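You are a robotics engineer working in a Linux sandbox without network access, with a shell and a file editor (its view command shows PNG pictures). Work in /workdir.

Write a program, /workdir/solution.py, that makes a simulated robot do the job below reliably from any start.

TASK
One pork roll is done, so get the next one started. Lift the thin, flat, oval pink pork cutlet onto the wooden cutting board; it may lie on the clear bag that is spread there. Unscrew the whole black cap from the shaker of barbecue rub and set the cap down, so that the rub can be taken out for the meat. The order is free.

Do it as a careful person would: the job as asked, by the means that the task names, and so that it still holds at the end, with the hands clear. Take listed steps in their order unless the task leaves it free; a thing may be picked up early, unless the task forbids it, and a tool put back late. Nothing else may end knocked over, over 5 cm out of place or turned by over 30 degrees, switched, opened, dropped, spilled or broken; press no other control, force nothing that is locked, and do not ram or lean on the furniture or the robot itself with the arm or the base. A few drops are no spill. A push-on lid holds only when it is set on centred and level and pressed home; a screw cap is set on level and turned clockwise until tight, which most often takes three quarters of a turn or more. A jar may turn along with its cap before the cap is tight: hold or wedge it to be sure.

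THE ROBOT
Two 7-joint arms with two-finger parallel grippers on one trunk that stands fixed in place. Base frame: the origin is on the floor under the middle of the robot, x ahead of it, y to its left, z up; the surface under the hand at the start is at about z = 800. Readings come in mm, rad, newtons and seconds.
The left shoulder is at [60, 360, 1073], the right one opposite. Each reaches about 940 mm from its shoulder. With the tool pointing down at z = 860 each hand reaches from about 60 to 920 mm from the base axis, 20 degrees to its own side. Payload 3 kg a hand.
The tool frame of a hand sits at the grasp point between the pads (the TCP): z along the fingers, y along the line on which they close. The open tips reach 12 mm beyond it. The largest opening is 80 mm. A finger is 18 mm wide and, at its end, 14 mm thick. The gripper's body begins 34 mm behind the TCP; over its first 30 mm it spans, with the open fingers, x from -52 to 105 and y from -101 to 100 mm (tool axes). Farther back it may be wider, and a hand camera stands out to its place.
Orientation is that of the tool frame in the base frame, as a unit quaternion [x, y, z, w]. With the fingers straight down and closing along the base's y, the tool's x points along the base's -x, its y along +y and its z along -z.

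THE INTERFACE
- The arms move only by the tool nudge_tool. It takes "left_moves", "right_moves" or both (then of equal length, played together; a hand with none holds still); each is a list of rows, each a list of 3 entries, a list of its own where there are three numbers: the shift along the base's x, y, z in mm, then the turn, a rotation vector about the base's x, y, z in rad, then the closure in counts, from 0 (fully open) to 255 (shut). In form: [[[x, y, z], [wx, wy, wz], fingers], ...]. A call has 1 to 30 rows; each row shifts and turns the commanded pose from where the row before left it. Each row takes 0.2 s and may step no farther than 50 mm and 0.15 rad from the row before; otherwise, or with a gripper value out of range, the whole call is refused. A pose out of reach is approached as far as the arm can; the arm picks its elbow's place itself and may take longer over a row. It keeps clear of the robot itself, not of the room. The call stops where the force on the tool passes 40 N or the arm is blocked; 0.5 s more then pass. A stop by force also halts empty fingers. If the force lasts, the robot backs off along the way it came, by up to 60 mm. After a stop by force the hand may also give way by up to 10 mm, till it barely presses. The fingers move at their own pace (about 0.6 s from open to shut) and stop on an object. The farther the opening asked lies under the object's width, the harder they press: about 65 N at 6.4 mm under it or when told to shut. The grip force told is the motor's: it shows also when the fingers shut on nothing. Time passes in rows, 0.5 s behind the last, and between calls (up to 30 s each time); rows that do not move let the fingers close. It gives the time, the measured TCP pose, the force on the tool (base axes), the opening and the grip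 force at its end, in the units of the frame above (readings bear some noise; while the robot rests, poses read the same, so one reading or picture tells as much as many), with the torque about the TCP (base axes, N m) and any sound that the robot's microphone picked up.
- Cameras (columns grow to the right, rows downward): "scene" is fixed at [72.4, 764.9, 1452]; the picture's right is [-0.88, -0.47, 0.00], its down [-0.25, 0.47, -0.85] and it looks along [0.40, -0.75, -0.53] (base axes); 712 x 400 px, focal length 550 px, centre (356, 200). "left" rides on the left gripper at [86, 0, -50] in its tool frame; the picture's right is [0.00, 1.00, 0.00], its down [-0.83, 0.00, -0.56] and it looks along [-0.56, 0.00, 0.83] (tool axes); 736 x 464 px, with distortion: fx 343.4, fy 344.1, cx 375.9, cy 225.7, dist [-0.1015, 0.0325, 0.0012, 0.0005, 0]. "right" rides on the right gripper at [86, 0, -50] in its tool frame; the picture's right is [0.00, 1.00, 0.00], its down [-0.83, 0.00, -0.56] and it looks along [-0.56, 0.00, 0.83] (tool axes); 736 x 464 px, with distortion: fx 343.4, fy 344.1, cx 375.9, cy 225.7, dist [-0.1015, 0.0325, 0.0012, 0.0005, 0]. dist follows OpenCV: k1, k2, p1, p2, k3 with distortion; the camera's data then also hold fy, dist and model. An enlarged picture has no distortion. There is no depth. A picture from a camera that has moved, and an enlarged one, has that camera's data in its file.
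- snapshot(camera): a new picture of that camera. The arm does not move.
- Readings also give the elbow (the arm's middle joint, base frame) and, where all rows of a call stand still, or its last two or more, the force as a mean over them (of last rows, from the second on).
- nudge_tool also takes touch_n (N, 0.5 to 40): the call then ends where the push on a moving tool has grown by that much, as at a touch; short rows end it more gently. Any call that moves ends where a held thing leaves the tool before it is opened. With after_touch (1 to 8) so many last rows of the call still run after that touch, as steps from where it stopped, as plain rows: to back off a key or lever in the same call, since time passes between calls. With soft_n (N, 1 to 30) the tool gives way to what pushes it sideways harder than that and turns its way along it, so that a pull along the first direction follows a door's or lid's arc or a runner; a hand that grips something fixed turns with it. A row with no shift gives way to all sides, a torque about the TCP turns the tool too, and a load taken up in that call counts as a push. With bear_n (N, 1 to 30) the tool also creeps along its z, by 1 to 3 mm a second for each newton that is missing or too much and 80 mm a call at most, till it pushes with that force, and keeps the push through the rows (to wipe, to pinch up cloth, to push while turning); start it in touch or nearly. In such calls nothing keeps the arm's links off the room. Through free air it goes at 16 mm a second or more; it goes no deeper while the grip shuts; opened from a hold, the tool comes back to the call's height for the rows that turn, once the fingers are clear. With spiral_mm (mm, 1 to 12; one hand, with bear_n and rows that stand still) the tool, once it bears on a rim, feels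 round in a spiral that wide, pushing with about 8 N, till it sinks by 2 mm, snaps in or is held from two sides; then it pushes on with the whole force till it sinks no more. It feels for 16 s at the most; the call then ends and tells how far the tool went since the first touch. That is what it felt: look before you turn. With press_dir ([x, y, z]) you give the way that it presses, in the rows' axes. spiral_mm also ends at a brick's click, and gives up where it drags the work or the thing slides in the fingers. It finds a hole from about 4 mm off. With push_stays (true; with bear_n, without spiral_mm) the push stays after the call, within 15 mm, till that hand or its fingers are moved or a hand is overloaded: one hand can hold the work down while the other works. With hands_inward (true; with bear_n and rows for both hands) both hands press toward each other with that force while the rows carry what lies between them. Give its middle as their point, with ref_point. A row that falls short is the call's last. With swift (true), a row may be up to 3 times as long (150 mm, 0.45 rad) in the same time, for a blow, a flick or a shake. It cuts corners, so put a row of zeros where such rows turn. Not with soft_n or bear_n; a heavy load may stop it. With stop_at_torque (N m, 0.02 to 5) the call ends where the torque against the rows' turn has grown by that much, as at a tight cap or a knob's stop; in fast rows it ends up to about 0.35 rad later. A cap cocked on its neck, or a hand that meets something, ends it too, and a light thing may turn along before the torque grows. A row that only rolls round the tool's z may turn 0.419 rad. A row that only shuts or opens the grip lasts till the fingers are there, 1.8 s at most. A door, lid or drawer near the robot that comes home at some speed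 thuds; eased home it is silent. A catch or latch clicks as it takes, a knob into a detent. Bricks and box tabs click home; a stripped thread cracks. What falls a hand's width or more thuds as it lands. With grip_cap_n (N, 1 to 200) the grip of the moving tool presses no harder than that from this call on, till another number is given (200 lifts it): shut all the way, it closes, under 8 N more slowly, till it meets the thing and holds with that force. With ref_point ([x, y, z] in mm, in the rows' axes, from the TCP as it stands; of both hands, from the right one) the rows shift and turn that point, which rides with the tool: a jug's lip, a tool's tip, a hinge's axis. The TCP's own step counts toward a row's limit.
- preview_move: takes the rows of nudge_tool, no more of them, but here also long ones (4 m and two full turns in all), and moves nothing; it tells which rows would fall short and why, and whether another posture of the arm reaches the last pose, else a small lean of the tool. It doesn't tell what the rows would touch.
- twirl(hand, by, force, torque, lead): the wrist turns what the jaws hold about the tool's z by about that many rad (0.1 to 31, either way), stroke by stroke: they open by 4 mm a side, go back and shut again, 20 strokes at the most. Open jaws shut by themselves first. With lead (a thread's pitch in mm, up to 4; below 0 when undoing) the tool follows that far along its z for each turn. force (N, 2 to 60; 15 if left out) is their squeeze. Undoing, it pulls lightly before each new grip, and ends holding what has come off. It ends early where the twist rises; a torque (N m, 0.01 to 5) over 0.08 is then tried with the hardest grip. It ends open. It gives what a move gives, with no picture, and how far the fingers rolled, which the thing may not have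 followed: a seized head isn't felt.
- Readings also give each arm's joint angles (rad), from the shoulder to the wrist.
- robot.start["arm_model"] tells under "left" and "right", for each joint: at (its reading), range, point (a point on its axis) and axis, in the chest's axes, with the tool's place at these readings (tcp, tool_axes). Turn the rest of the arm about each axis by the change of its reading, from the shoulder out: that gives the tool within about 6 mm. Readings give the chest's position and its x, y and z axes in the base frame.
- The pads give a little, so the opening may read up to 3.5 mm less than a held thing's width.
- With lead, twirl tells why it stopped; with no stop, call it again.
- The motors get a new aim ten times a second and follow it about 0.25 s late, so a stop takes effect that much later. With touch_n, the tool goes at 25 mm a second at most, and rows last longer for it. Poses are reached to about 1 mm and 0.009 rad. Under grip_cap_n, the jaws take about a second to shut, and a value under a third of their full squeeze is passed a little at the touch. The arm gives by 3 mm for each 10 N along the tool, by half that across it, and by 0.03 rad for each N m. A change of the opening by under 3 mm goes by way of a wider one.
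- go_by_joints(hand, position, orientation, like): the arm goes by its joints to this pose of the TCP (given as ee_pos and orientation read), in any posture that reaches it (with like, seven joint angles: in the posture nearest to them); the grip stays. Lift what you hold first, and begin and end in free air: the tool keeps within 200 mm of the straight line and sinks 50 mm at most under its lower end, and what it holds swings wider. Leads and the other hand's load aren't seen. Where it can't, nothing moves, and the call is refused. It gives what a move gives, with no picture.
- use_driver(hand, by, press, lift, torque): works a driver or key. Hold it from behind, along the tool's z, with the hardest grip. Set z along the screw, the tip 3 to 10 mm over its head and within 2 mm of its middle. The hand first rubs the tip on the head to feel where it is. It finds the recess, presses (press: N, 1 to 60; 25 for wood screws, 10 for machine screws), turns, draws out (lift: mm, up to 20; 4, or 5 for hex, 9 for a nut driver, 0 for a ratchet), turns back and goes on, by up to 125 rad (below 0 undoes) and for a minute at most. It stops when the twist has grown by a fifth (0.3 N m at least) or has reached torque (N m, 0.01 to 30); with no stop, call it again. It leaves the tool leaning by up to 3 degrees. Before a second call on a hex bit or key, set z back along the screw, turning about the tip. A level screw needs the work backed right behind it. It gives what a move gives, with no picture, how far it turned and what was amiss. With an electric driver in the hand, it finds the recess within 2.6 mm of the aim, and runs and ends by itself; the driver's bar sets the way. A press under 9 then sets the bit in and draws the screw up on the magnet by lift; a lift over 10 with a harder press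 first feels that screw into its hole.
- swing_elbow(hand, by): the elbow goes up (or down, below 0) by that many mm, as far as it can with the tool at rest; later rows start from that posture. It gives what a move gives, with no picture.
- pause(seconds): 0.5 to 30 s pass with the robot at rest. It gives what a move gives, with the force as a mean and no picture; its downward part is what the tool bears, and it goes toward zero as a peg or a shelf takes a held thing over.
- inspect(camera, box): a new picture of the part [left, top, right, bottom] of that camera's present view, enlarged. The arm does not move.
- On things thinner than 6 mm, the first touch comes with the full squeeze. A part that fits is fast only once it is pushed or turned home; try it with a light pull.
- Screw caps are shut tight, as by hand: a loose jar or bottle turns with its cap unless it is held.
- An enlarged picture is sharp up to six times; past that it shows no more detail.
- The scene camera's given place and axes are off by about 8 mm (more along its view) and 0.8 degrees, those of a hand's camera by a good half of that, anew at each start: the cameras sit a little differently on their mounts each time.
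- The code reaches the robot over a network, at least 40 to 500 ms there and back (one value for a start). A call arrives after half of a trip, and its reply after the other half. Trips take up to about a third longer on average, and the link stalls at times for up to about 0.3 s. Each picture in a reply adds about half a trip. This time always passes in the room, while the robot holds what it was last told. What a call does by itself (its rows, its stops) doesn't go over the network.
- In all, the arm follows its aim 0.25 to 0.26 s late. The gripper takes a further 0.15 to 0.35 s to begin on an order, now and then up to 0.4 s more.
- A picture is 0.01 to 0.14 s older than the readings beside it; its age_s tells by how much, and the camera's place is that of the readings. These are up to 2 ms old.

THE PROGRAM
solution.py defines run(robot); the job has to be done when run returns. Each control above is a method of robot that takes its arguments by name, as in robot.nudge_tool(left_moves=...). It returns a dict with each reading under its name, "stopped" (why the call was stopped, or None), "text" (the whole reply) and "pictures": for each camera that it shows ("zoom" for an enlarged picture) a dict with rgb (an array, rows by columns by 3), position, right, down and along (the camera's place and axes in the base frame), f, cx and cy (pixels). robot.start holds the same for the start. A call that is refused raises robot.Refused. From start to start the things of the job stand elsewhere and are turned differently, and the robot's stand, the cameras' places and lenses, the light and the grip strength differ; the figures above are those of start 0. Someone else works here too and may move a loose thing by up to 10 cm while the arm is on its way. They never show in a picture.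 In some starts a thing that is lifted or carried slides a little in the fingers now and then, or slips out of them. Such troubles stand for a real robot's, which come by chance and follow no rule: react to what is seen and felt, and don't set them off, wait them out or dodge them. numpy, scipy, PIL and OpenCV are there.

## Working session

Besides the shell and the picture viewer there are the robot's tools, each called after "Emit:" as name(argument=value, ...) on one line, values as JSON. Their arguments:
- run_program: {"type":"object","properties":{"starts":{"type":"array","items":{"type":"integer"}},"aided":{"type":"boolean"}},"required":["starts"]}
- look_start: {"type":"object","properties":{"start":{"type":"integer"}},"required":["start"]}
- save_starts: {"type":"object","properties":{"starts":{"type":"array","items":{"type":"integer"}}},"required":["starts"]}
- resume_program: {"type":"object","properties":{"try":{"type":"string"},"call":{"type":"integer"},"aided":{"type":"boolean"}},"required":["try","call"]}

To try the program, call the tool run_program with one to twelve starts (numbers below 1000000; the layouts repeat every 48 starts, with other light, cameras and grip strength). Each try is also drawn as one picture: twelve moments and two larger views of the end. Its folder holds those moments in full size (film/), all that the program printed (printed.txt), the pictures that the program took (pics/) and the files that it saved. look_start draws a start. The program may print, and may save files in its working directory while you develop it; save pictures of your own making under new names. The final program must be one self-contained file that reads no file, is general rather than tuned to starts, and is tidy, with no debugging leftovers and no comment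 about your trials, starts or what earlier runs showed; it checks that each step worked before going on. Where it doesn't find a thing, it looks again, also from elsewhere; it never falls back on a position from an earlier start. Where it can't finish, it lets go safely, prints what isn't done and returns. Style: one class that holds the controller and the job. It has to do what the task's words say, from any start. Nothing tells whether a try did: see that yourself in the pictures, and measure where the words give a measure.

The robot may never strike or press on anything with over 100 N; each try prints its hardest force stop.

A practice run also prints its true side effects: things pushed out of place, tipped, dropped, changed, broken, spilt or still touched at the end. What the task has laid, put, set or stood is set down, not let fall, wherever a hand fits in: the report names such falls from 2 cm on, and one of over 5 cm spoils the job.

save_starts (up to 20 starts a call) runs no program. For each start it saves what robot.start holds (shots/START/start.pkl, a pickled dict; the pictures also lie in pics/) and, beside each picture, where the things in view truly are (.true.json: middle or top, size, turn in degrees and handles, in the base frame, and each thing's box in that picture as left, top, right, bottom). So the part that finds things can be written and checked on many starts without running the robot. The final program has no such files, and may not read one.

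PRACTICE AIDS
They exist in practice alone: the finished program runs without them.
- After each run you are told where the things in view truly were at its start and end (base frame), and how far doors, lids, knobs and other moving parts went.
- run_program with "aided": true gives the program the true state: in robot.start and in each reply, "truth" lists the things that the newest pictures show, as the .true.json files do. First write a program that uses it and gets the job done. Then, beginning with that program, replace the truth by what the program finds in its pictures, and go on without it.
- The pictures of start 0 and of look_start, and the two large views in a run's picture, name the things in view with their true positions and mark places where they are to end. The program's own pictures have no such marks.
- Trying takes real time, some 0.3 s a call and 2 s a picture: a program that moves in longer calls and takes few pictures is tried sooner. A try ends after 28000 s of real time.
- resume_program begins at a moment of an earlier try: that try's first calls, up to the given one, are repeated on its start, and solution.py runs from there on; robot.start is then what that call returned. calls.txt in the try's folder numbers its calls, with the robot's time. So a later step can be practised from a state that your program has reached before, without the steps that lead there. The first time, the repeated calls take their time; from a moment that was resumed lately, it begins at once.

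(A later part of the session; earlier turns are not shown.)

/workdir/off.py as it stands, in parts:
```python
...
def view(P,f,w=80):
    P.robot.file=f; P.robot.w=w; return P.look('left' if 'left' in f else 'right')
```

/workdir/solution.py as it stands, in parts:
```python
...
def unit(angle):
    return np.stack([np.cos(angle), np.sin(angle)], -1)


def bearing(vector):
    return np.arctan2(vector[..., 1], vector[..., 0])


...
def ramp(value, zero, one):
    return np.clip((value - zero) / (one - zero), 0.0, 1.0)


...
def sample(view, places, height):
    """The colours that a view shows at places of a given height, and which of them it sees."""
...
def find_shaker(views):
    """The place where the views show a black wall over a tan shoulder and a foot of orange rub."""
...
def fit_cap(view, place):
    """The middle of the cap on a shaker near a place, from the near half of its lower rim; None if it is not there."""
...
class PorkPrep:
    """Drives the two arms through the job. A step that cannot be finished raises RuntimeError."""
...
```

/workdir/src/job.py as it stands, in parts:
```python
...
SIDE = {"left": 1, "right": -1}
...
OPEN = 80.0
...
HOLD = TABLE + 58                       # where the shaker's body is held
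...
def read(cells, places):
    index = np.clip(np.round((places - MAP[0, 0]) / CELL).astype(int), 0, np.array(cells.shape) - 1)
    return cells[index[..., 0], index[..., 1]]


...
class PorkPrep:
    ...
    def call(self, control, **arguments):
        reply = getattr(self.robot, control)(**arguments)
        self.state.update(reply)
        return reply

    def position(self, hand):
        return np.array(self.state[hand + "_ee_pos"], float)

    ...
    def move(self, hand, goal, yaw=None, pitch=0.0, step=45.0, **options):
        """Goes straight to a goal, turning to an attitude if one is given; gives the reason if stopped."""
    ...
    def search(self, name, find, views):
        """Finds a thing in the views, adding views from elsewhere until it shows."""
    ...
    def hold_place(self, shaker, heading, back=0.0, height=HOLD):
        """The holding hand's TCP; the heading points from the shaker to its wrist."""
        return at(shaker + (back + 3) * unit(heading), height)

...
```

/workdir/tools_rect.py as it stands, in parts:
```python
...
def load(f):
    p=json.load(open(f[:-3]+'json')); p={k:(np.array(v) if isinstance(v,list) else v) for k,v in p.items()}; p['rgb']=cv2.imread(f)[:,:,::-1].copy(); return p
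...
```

View /workdir/v/a.png

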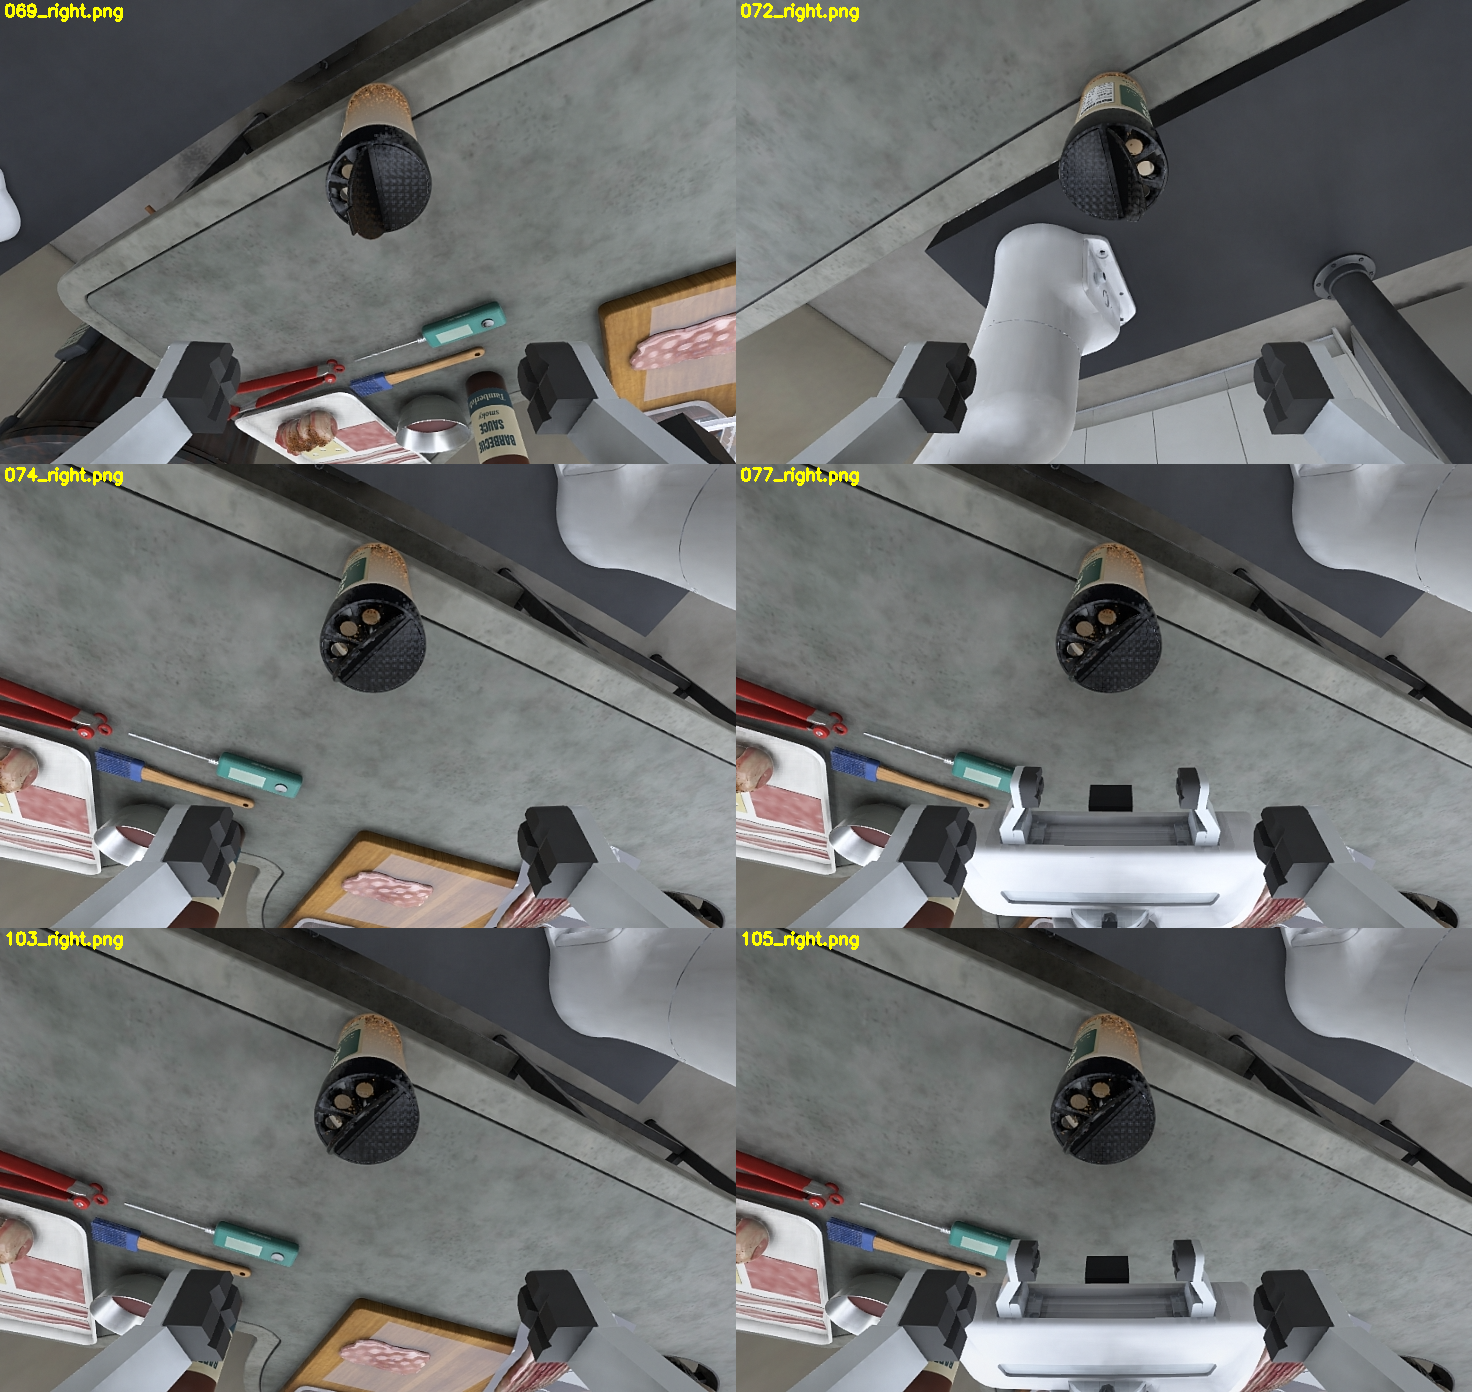

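```bash
cd /workdir && cat > t16.py <<'EOF'
import json, glob, numpy as np, cv2
import solution as S
class Fake:
    start={"arm_model":None,"left_joint angles":0,"right_joint angles":0,"left_gripper_width":80.0,"right_gripper_width":80.0}
    def snapshot(self,camera):
        d=json.load(open(self.f[:-4]+'.json')); d['rgb']=cv2.imread(self.f)[...,::-1].copy()
        return {"pictures":{camera:d}}
r=Fake(); p=S.PorkPrep(r)
P='runs/028_start31009/pics/'
def look(n):
    r.f=glob.glob(P+f'{n:03d}_*.png')[0]
    return p.look(r.f.split('_')[-1][:-4])
look(3);look(4)
for sv,seq in (((57,58,62,63),(69,72,74,77)),((87,88,91,92),(98,100,103,105,107,109,111,114))):
    sh=S.find_shaker([look(n) for n in sv]); print('survey',sh)
    si=[S.fit_cap(look(n),sh) for n in seq[:3]]; print(si)
    for n in seq[3:]:
        print(n,S.fit_cap(look(n),si[2]))
# details
def detail(view,place):
    normals = S.unit(S.bearing(view["position"][:2] - place) + np.linspace(-1.48, 1.48, 35))
    for reach, step, gap in ((30, 1.5, 2.0), (2.5, 0.25, 0.8)):
        places = place + np.mgrid[-reach:reach + step:step, -reach:reach + step:step].reshape(2, -1).T
        (inner, seen), (outer, _), (beyond, _) = (S.sample(view, places[:, None] + (S.CAP_RADIUS + out) * normals, S.CAP_FOOT) for out in (-gap, gap, 2 * gap))
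        inner, outer = inner.mean(-1), outer.mean(-1)
        edge = S.ramp(outer / inner, 1.1, 1.8) * S.ramp(inner, 0.8, 0.5) * seen
        sc=(edge * (1 + 2 * S.ramp(beyond.max(-1), 0.4, 0.7)) + np.clip(outer - inner, 0, 0.6)).mean(-1)
        index = sc.argmax(); place = places[index]
        print('   ',place.round(1),sc[index].round(2),edge[index].mean().round(2))
for n in (69,72,74,77,103,105):
    v=look(n); print(n,v['position'],v['age_s']); detail(v,np.array([220.,170.]))
EOF
python3 t16.py; cut -c1-100 runs/028_start31009/calls.txt | sed -n 36,56p
```

```text
survey [216. 172.]
[array([217.75, 173.5 ]), array([223.75, 168.  ]), array([215.75, 169.75])]
77 [216.  169.5]
survey [212. 172.]
[array([217.25, 173.75]), array([223.25, 167.25]), array([216.  , 169.75])]
105 [216.   169.75]
107 [216.25 169.5 ]
109 [216.  169.5]
111 [216.75 170.25]
114 [216.25 170.  ]
69 [ 140.6  213.3 1101.1] 0.022
    [217.  174.5] 3.27 0.92
    [217.8 173.5] 3.17 0.9
72 [ 291.9  131.4 1100.9] 0.026
    [223. 170.] 2.59 0.77
    [223.8 168. ] 2.61 0.74
74 [ 137.9  136.8 1101.4] 0.048
    [215.5 170. ] 3.1 0.92
    [216.  169.5] 3.08 0.88
77 [ 138.   136.6 1101.4] 0.036
    [215.5 170. ] 3.15 0.93
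    [216.  169.5] 3.07 0.87
103 [ 133.8  136.5 1100.8] 0.024
    [215.5 170. ] 3.23 0.96
    [216.  169.8] 3.19 0.91
105 [ 133.8  136.4 1100.8] 0.049
    [215.5 170. ] 3.22 0.95
    [216.  169.8] 3.2 0.92
36 64.9 s nudge_tool
37 66.7 s nudge_tool
38 66.8 s snapshot
39 67.0 s snapshot
40 68.8 s nudge_tool
41 70.5 s nudge_tool
42 70.6 s snapshot
43 70.8 s snapshot
44 76.7 s nudge_tool
45 79.0 s nudge_tool
46 79.1 s snapshot
47 79.3 s snapshot
48 82.0 s nudge_tool
49 83.8 s nudge_tool
50 84.0 s snapshot
51 84.2 s snapshot
52 89.9 s nudge_tool
53 92.5 s go_by_joints
54 96.7 s nudge_tool
55 96.8 s snapshot
56 102.5 s nudge_tool
```

```bash
cd /workdir && cp solution.py v/solution_final_backup.py && md5sum solution.py && cat > solution.py <<'EOF'
def run(robot):
    print(robot.start.get("stopped"))
    print(robot.start.get("text"))
EOF
```

```text
ed482cb401348e40d666202cb13e45f7  solution.py
```

Emit:
resume_program(try="028_start31009", call=62)

```text
start 31009: the program ran to its end; ended at 109 s after 0 calls; force stops 0; side effects: none; picture: runs/029_start31009/film.png
truly, at the start (base frame, mm): pounded pork cutlet middle [399.0, 404.0, 804.0]; cutting board top [840.0, 487.0, 820.0], turned -90.0 degrees; barbecue rub shaker middle [220.0, 170.0, 865.0], turned -90.0 degrees; shaker flap middle [218.0, 164.0, 947.0], turned to 62.0 degrees (shut 0.0, open 130.0); black sifter cap middle [220.0, 170.0, 925.0], turned -90.0 degrees; sauce flip lid middle [659.0, 120.0, 991.0], turned to -0.0 degrees (shut 0.0, open 150.0); button middle [505.0, 170.0, 817.0], slid to -0.0 (shut 0.0, open 2.0); probe thermometer middle [505.0, 85.0, 808.0], turned -90.0 degrees; pastry brush middle [575.0, 40.0, 806.0], turned -90.0 degrees; barbecue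 sauce bottle middle [660.0, 120.0, 893.0], turned -90.0 degrees; tongs middle [518.0, -186.0, 815.0], turned -90.0 degrees
truly, at the end (base frame, mm): pounded pork cutlet middle [679.0, 410.0, 824.0]; cutting board top [840.0, 487.0, 820.0], turned -90.0 degrees; barbecue rub shaker middle [220.0, 170.0, 865.0], turned -90.0 degrees; black sifter cap middle [220.0, 170.0, 925.0], turned -90.0 degrees; shaker flap middle [218.0, 164.0, 947.0], turned to 62.0 degrees (shut 0.0, open 130.0); button middle [505.0, 170.0, 817.0], slid to -0.0 (shut 0.0, open 2.0); probe thermometer middle [505.0, 85.0, 808.0], turned -90.0 degrees; pastry brush middle [575.0, 40.0, 806.0], turned -90.0 degrees; barbecue sauce bottle middle [660.0, 120.0, 893.0], turned -90.0 degrees; sauce flip lid middle [659.0, 120.0, 991.0], turned to -0.0 degrees (shut 0.0, open 150.0)
truly, parts that move: shaker flap turns from 0 (shut) to 130 (open) degrees: 62 at the start, 62 to 62 on the way, 62 at the end; sauce flip lid turns from 0 (shut) to 150 (open) degrees: -0 at the start, -0 to -0 on the way, -0 at the end; button slides from 0 (shut) to 2 (open) mm: -0 at the start, -0 to -0 on the way, -0 at the end; smoker lid turns from 0 (shut) to 102 (open) degrees: -0 at the start, -0 to -0 on the way, -0 at the end
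None
clock: 109.4
left_ee_pos: [264.8, 191.4, 882.6]
left_orientation: [-0.162, 0.732, -0.142, -0.646]
left_contact_force: [-0.1, -0.2, -0.3]
left_moment: [0.03, 0.0, -0.01]
left_gripper_width: 80.2
left_grip_force: 0.0
left_joint angles: [0.147, 0.372, 0.044, 2.477, 0.618, 1.679, 0.183]
left_elbow: [250.4, 330.0, 1337.0]
right_ee_pos: [215.9, 171.3, 1049.7]
right_orientation: [-0.214, 0.977, -0.003, 0.0]
right_contact_force: [0.5, -0.1, -0.2]
right_moment: [0.02, -0.04, 0.01]
right_gripper_width: 79.8
right_grip_force: 0.0
right_joint angles: [0.464, 0.061, 0.834, 2.073, -0.056, 1.031, 0.894]
right_elbow: [99.9, -271.5, 1386.3]
left joints allow a turn about the tool's z of: [3.665, 0.0]
chest position: [-0.0, 0.1, 1073.1]
chest axes: [[1.0, 0.0, 0.0], [0.0, 1.0, 0.0], [0.0, 0.0, 1.0]]
```

```bash
cd /workdir && cp v/solution_final_backup.py solution.py && md5sum solution.py && cmp solution.py src/job.py && echo restored
```

```text
ed482cb401348e40d666202cb13e45f7  solution.py
restored
```

```bash
cd /workdir && python3 - <<'EOF'
s=open('v/solution_final_backup.py').read()
s=s[:s.index('def run(robot):')]+'''def run(robot):
    p = PorkPrep.__new__(PorkPrep)
    p.robot, p.state, p.opening = robot, dict(robot.start), {h: OPEN for h in SIDE}
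    print("from", p.position("left"))
    why = p.move("left", p.hold_place(np.array([220.75, 170.75]), np.radians(25), 45, HOLD + 25), step=25)
    print("STOPPED:", repr(why))
    print(p.state["text"])
'''
open('solution.py','w').write(s)
EOF
```

```text
(no output)
```

Emit:
resume_program(try="028_start31009", call=61)

```text
start 31009: the program ran to its end; ended at 109 s after 1 calls; force stops 0; side effects: none; picture: runs/030_start31009/film.png
truly, at the start (base frame, mm): pounded pork cutlet middle [399.0, 404.0, 804.0]; cutting board top [840.0, 487.0, 820.0], turned -90.0 degrees; barbecue rub shaker middle [220.0, 170.0, 865.0], turned -90.0 degrees; shaker flap middle [218.0, 164.0, 947.0], turned to 62.0 degrees (shut 0.0, open 130.0); black sifter cap middle [220.0, 170.0, 925.0], turned -90.0 degrees; sauce flip lid middle [659.0, 120.0, 991.0], turned to -0.0 degrees (shut 0.0, open 150.0); button middle [505.0, 170.0, 817.0], slid to -0.0 (shut 0.0, open 2.0); probe thermometer middle [505.0, 85.0, 808.0], turned -90.0 degrees; pastry brush middle [575.0, 40.0, 806.0], turned -90.0 degrees; barbecue sauce bottle middle [660.0, 120.0, 893.0], turned -90.0 degrees; tongs middle [518.0, -186.0, 815.0], turned -90.0 degrees
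truly, at the end (base frame, mm): pounded pork cutlet middle [679.0, 410.0, 824.0]; cutting board top [840.0, 487.0, 820.0], turned -90.0 degrees; barbecue rub shaker middle [220.0, 170.0, 865.0], turned -90.0 degrees; black sifter cap middle [220.0, 170.0, 925.0], turned -90.0 degrees; shaker flap middle [218.0, 164.0, 947.0], turned to 62.0 degrees (shut 0.0, open 130.0); button middle [505.0, 170.0, 817.0], slid to -0.0 (shut 0.0, open 2.0); probe thermometer middle [505.0, 85.0, 808.0], turned -90.0 degrees; pastry brush middle [575.0, 40.0, 806.0], turned -90.0 degrees; barbecue sauce bottle middle [660.0, 120.0, 893.0], turned -90.0 degrees; sauce flip lid middle [659.0, 120.0, 991.0], turned to -0.0 degrees (shut 0.0, open 150.0)
truly, parts that move: shaker flap turns from 0 (shut) to 130 (open) degrees: 62 at the start, 62 to 62 on the way, 62 at the end; sauce flip lid turns from 0 (shut) to 150 (open) degrees: -0 at the start, -0 to -0 on the way, -0 at the end; button slides from 0 (shut) to 2 (open) mm: -0 at the start, -0 to -0 on the way, -0 at the end; smoker lid turns from 0 (shut) to 102 (open) degrees: -0 at the start, -0 to -0 on the way, -0 at the end
from [287.5 202.5 965.8]
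STOPPED: None
clock: 109.4
left_ee_pos: [263.5, 189.6, 884.0]
left_orientation: [-0.162, 0.732, -0.143, -0.646]
left_contact_force: [-0.1, -0.2, 0.0]
left_moment: [0.02, -0.04, 0.01]
left_gripper_width: 80.2
left_grip_force: 0.1
left_joint angles: [0.154, 0.367, 0.04, 2.48, 0.623, 1.679, 0.185]
left_elbow: [246.8, 326.2, 1341.7]
right_ee_pos: [216.0, 171.4, 1049.8]
right_orientation: [-0.214, 0.977, -0.002, 0.001]
right_contact_force: [-0.7, 0.0, -0.2]
right_moment: [0.02, 0.0, 0.01]
right_gripper_width: 79.8
right_grip_force: 0.0
right_joint angles: [0.464, 0.061, 0.834, 2.073, -0.056, 1.031, 0.894]
right_elbow: [102.3, -273.3, 1384.5]
left joints allow a turn about the tool's z of: [3.665, 0.0]
chest position: [-0.0, 0.1, 1073.1]
chest axes: [[1.0, 0.0, 0.0], [0.0, 1.0, 0.0], [0.0, 0.0, 1.0]]
```

```bash
cd /workdir && cp v/solution_final_backup.py solution.py && md5sum solution.py && cmp solution.py src/job.py && echo restored
```

```text
ed482cb401348e40d666202cb13e45f7  solution.py
restored
```

```bash
cd /workdir && python3 - <<'EOF'
s=open('v/solution_final_backup.py').read()
a="        self.state.update(reply)\n"
assert s.count(a)==1
s=s.replace(a,a+'''        print(control, reply.get("clock"), reply.get("left_ee_pos"), reply.get("right_ee_pos"), reply.get("left_contact_force"), repr(reply.get("stopped")))
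''')
open('solution.py','w').write(s)
EOF
```

```text
(no output)
```

Emit:
run_program(starts=[31009])

```text
start 31009: the program ran to its end; ended at 218 s after 122 calls; force stops 0; side effects: none; picture: runs/031_start31009/film.png
truly, at the start (base frame, mm): pounded pork cutlet middle [399.0, 404.0, 804.0]; cutting board top [840.0, 487.0, 820.0], turned -90.0 degrees; barbecue rub shaker middle [220.0, 170.0, 865.0], turned -90.0 degrees; shaker flap middle [218.0, 164.0, 947.0], turned to 62.0 degrees (shut 0.0, open 130.0); black sifter cap middle [220.0, 170.0, 925.0], turned -90.0 degrees; sauce flip lid middle [659.0, 120.0, 991.0], turned to -0.0 degrees (shut 0.0, open 150.0); button middle [505.0, 170.0, 817.0], slid to -0.0 (shut 0.0, open 2.0); probe thermometer middle [505.0, 85.0, 808.0], turned -90.0 degrees; pastry brush middle [575.0, 40.0, 806.0], turned -90.0 degrees; barbecue sauce bottle middle [660.0, 120.0, 893.0], turned -90.0 degrees; tongs middle [518.0, -186.0, 815.0], turned -90.0 degrees
truly, at the end (base frame, mm): pounded pork cutlet middle [681.0, 412.0, 824.0]; cutting board top [840.0, 487.0, 820.0], turned -90.0 degrees; barbecue rub shaker middle [220.0, 170.0, 865.0], turned -90.0 degrees; smoker lid middle [599.0, -611.0, 872.0], turned to -0.0 degrees (shut 0.0, open 102.0)
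truly, parts that move: shaker flap turns from 0 (shut) to 130 (open) degrees: 62 at the start, 61.9 to 62 on the way, 61.9 at the end; sauce flip lid turns from 0 (shut) to 150 (open) degrees: -0 at the start, -0 to -0 on the way, -0 at the end; button slides from 0 (shut) to 2 (open) mm: -0 at the start, -0 to -0 on the way, -0 at the end; smoker lid turns from 0 (shut) to 102 (open) degrees: -0 at the start, -0 to -0 on the way, -0 at the end
.2, 171.5, 859.5] [220.3, 170.4, 938.5] [-0.4, 0.4, 3.4] None
nudge_tool 168.7 [223.7, 171.8, 859.0] [220.7, 170.7, 937.8] [0.7, 2.2, 1.0] None
nudge_tool 170.0 [223.3, 171.4, 858.8] [220.8, 170.7, 938.0] [-0.1, -0.4, 0.3] None
nudge_tool 171.4 [223.3, 171.4, 858.8] [220.3, 169.9, 937.1] [0.2, 0.8, -0.8] None
nudge_tool 173.1 [223.3, 171.5, 858.8] [220.1, 170.1, 937.3] [0.5, -0.2, -0.1] None
nudge_tool 176.6 [223.3, 171.5, 858.8] [220.3, 170.7, 937.8] [-0.2, 0.5, 0.1] None
nudge_tool 178.0 [223.3, 171.5, 858.8] [220.1, 170.7, 939.7] [0.4, -0.2, 0.4] None
nudge_tool 179.4 [223.3, 171.5, 858.8] [220.3, 170.5, 941.7] [0.0, -0.2, 1.3] None
nudge_tool 180.8 [223.3, 171.5, 858.8] [220.2, 170.6, 943.5] [-1.0, 0.5, 0.6] None
nudge_tool 182.2 [223.3, 171.5, 858.8] [219.9, 170.6, 945.0] [-0.1, -0.1, 0.2] None
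nudge_tool 183.7 [223.4, 171.5, 858.8] [220.7, 171.0, 949.2] [0.7, 1.3, -0.6] None
nudge_tool 185.1 [223.3, 171.5, 858.8] [220.9, 171.1, 955.4] [-1.2, -0.4, 0.6] None
nudge_tool 186.5 [223.3, 171.5, 858.8] [220.5, 170.9, 965.2] [-0.6, 0.4, -0.4] None
nudge_tool 187.4 [223.4, 171.5, 858.8] [220.5, 170.9, 985.3] [-0.6, 0.0, 0.7] None
nudge_tool 189.7 [223.3, 171.5, 858.8] [270.4, -12.7, 985.4] [1.2, 0.8, -0.4] None
nudge_tool 191.5 [223.2, 171.5, 858.8] [270.6, -11.7, 844.0] [-0.4, 0.0, 1.3] None
nudge_tool 196.3 [223.3, 171.5, 858.8] [270.4, -12.0, 821.3] [0.1, 0.7, 0.9] "stopped in row 21 (right hand): the force on the tool changed by as much as was asked; the commanded pose now lies on the row's line, as far along as the tool got"
nudge_tool 197.6 [223.3, 171.5, 858.8] [270.4, -12.0, 821.4] [-1.1, 0.2, -0.6] None
nudge_tool 199.5 [223.3, 171.5, 858.8] [269.6, -11.8, 1049.9] [0.1, 0.1, -0.1] None
snapshot None None None None None
nudge_tool 202.5 [223.3, 171.5, 858.8] [220.8, 170.4, 1049.3] [0.3, 0.4, 0.4] None
snapshot None None None None None
nudge_tool 207.6 [223.2, 171.5, 858.8] [400.0, -519.0, 1220.5] [0.5, -0.6, 0.5] None
nudge_tool 209.1 [223.3, 171.5, 858.9] [400.1, -519.0, 1220.4] [-0.2, -0.1, -0.4] None
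nudge_tool 210.7 [223.2, 171.5, 858.9] [400.1, -519.0, 1220.4] [0.2, -0.1, 0.3] None
nudge_tool 211.9 [223.3, 171.5, 858.9] [400.1, -519.0, 1220.4] [0.3, 0.1, 0.3] None
nudge_tool 213.4 [264.0, 190.8, 866.3] [400.1, -519.0, 1220.4] [0.2, -0.5, 0.6] None
nudge_tool 215.4 [328.4, 221.0, 1050.1] [400.3, -519.0, 1220.3] [-0.4, 0.1, -0.1] None
go_by_joints 218.1 [399.9, 519.9, 1220.1] [400.4, -518.5, 1220.4] [-0.5, 0.0, -0.3] None
Done: taking the cap off.
```

```bash
cd /workdir && cp v/solution_final_backup.py solution.py && md5sum solution.py && cmp solution.py src/job.py && echo restored; d=$(ls -d runs/*_start31009 | tail -1); echo $d; cat -n $d/printed.txt | sed -n 50,72p | cut -c1-400
```

```text
ed482cb401348e40d666202cb13e45f7  solution.py
restored
runs/031_start31009
    50	nudge_tool 88.1 [400.2, 429.9, 1249.9] [399.5, 28.0, 1250.2] [1.3, -0.2, 0.6] None
    51	snapshot None None None None None
    52	snapshot None None None None None
    53	nudge_tool 94.2 [400.2, 430.3, 1249.8] [398.3, -521.3, 1219.9] [-0.3, 0.3, -0.3] None
    54	go_by_joints 96.2 [354.5, 237.1, 1049.7] [398.8, -520.9, 1219.6] [0.2, 0.3, -0.5] None
    55	nudge_tool 100.9 [354.7, 236.3, 1050.2] [215.2, 173.1, 1049.9] [0.6, 0.5, -0.5] None
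    56	snapshot None None None None None
    57	nudge_tool 106.8 [354.7, 236.3, 1050.2] [214.7, 173.3, 1050.3] [-0.5, 0.0, 0.3] None
    58	snapshot None None None None None
    59	nudge_tool 111.1 [354.7, 236.4, 1050.1] [216.6, 171.2, 1050.5] [0.2, 0.2, 0.0] None
    60	snapshot None None None None None
    61	nudge_tool 112.5 [286.4, 202.0, 967.4] [216.4, 171.3, 1050.4] [0.0, 0.4, -0.2] None
    62	snapshot None None None None None
    63	nudge_tool 114.2 [263.7, 191.2, 882.4] [216.4, 171.3, 1050.5] [-0.1, 0.5, 0.5] None
    64	snapshot None None None None None
    65	nudge_tool 116.0 [264.6, 191.2, 857.8] [216.5, 171.3, 1050.4] [-0.5, 0.1, 0.3] None
    66	snapshot None None None None None
    67	nudge_tool 118.7 [223.0, 171.4, 858.8] [216.5, 171.2, 1050.4] [-0.8, 0.0, 0.4] None
    68	snapshot None None None None None
    69	nudge_tool 120.9 [223.2, 171.5, 858.8] [216.5, 171.2, 1050.4] [-0.3, 0.0, -0.4] None
    70	snapshot None None None None None
    71	nudge_tool 123.0 [223.2, 171.5, 858.8] [221.4, 170.8, 982.6] [-0.3, -1.0, 1.5] None
    72	nudge_tool 125.5 [223.2, 171.5, 858.8] [220.1, 171.4, 934.2] [-0.2, 0.2, 0.1] None
```

```bash
cd /workdir && md5sum solution.py runs/028_start47/solution.py && python3 - <<'EOF'
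import os,re,random
used={int(re.search(r'start(\d+)',d).group(1)) for d in os.listdir('runs') if 'start' in d}|{int(d) for d in os.listdir('shots') if d.isdigit()}
random.seed()
out=[];lay=set()
while len(out)<12:
    n=random.randrange(100000,999999)
    if n not in used and n%48 not in lay: out.append(n);lay.add(n%48)
print(out,[n%48 for n in out])
EOF
```

```text
ed482cb401348e40d666202cb13e45f7  solution.py
ed482cb401348e40d666202cb13e45f7  runs/028_start47/solution.py
[158874, 956683, 458266, 515617, 842118, 508493, 858860, 444123, 907152, 100544, 762836, 181155] [42, 43, 10, 1, 6, 29, 44, 27, 0, 32, 20, 3]
```

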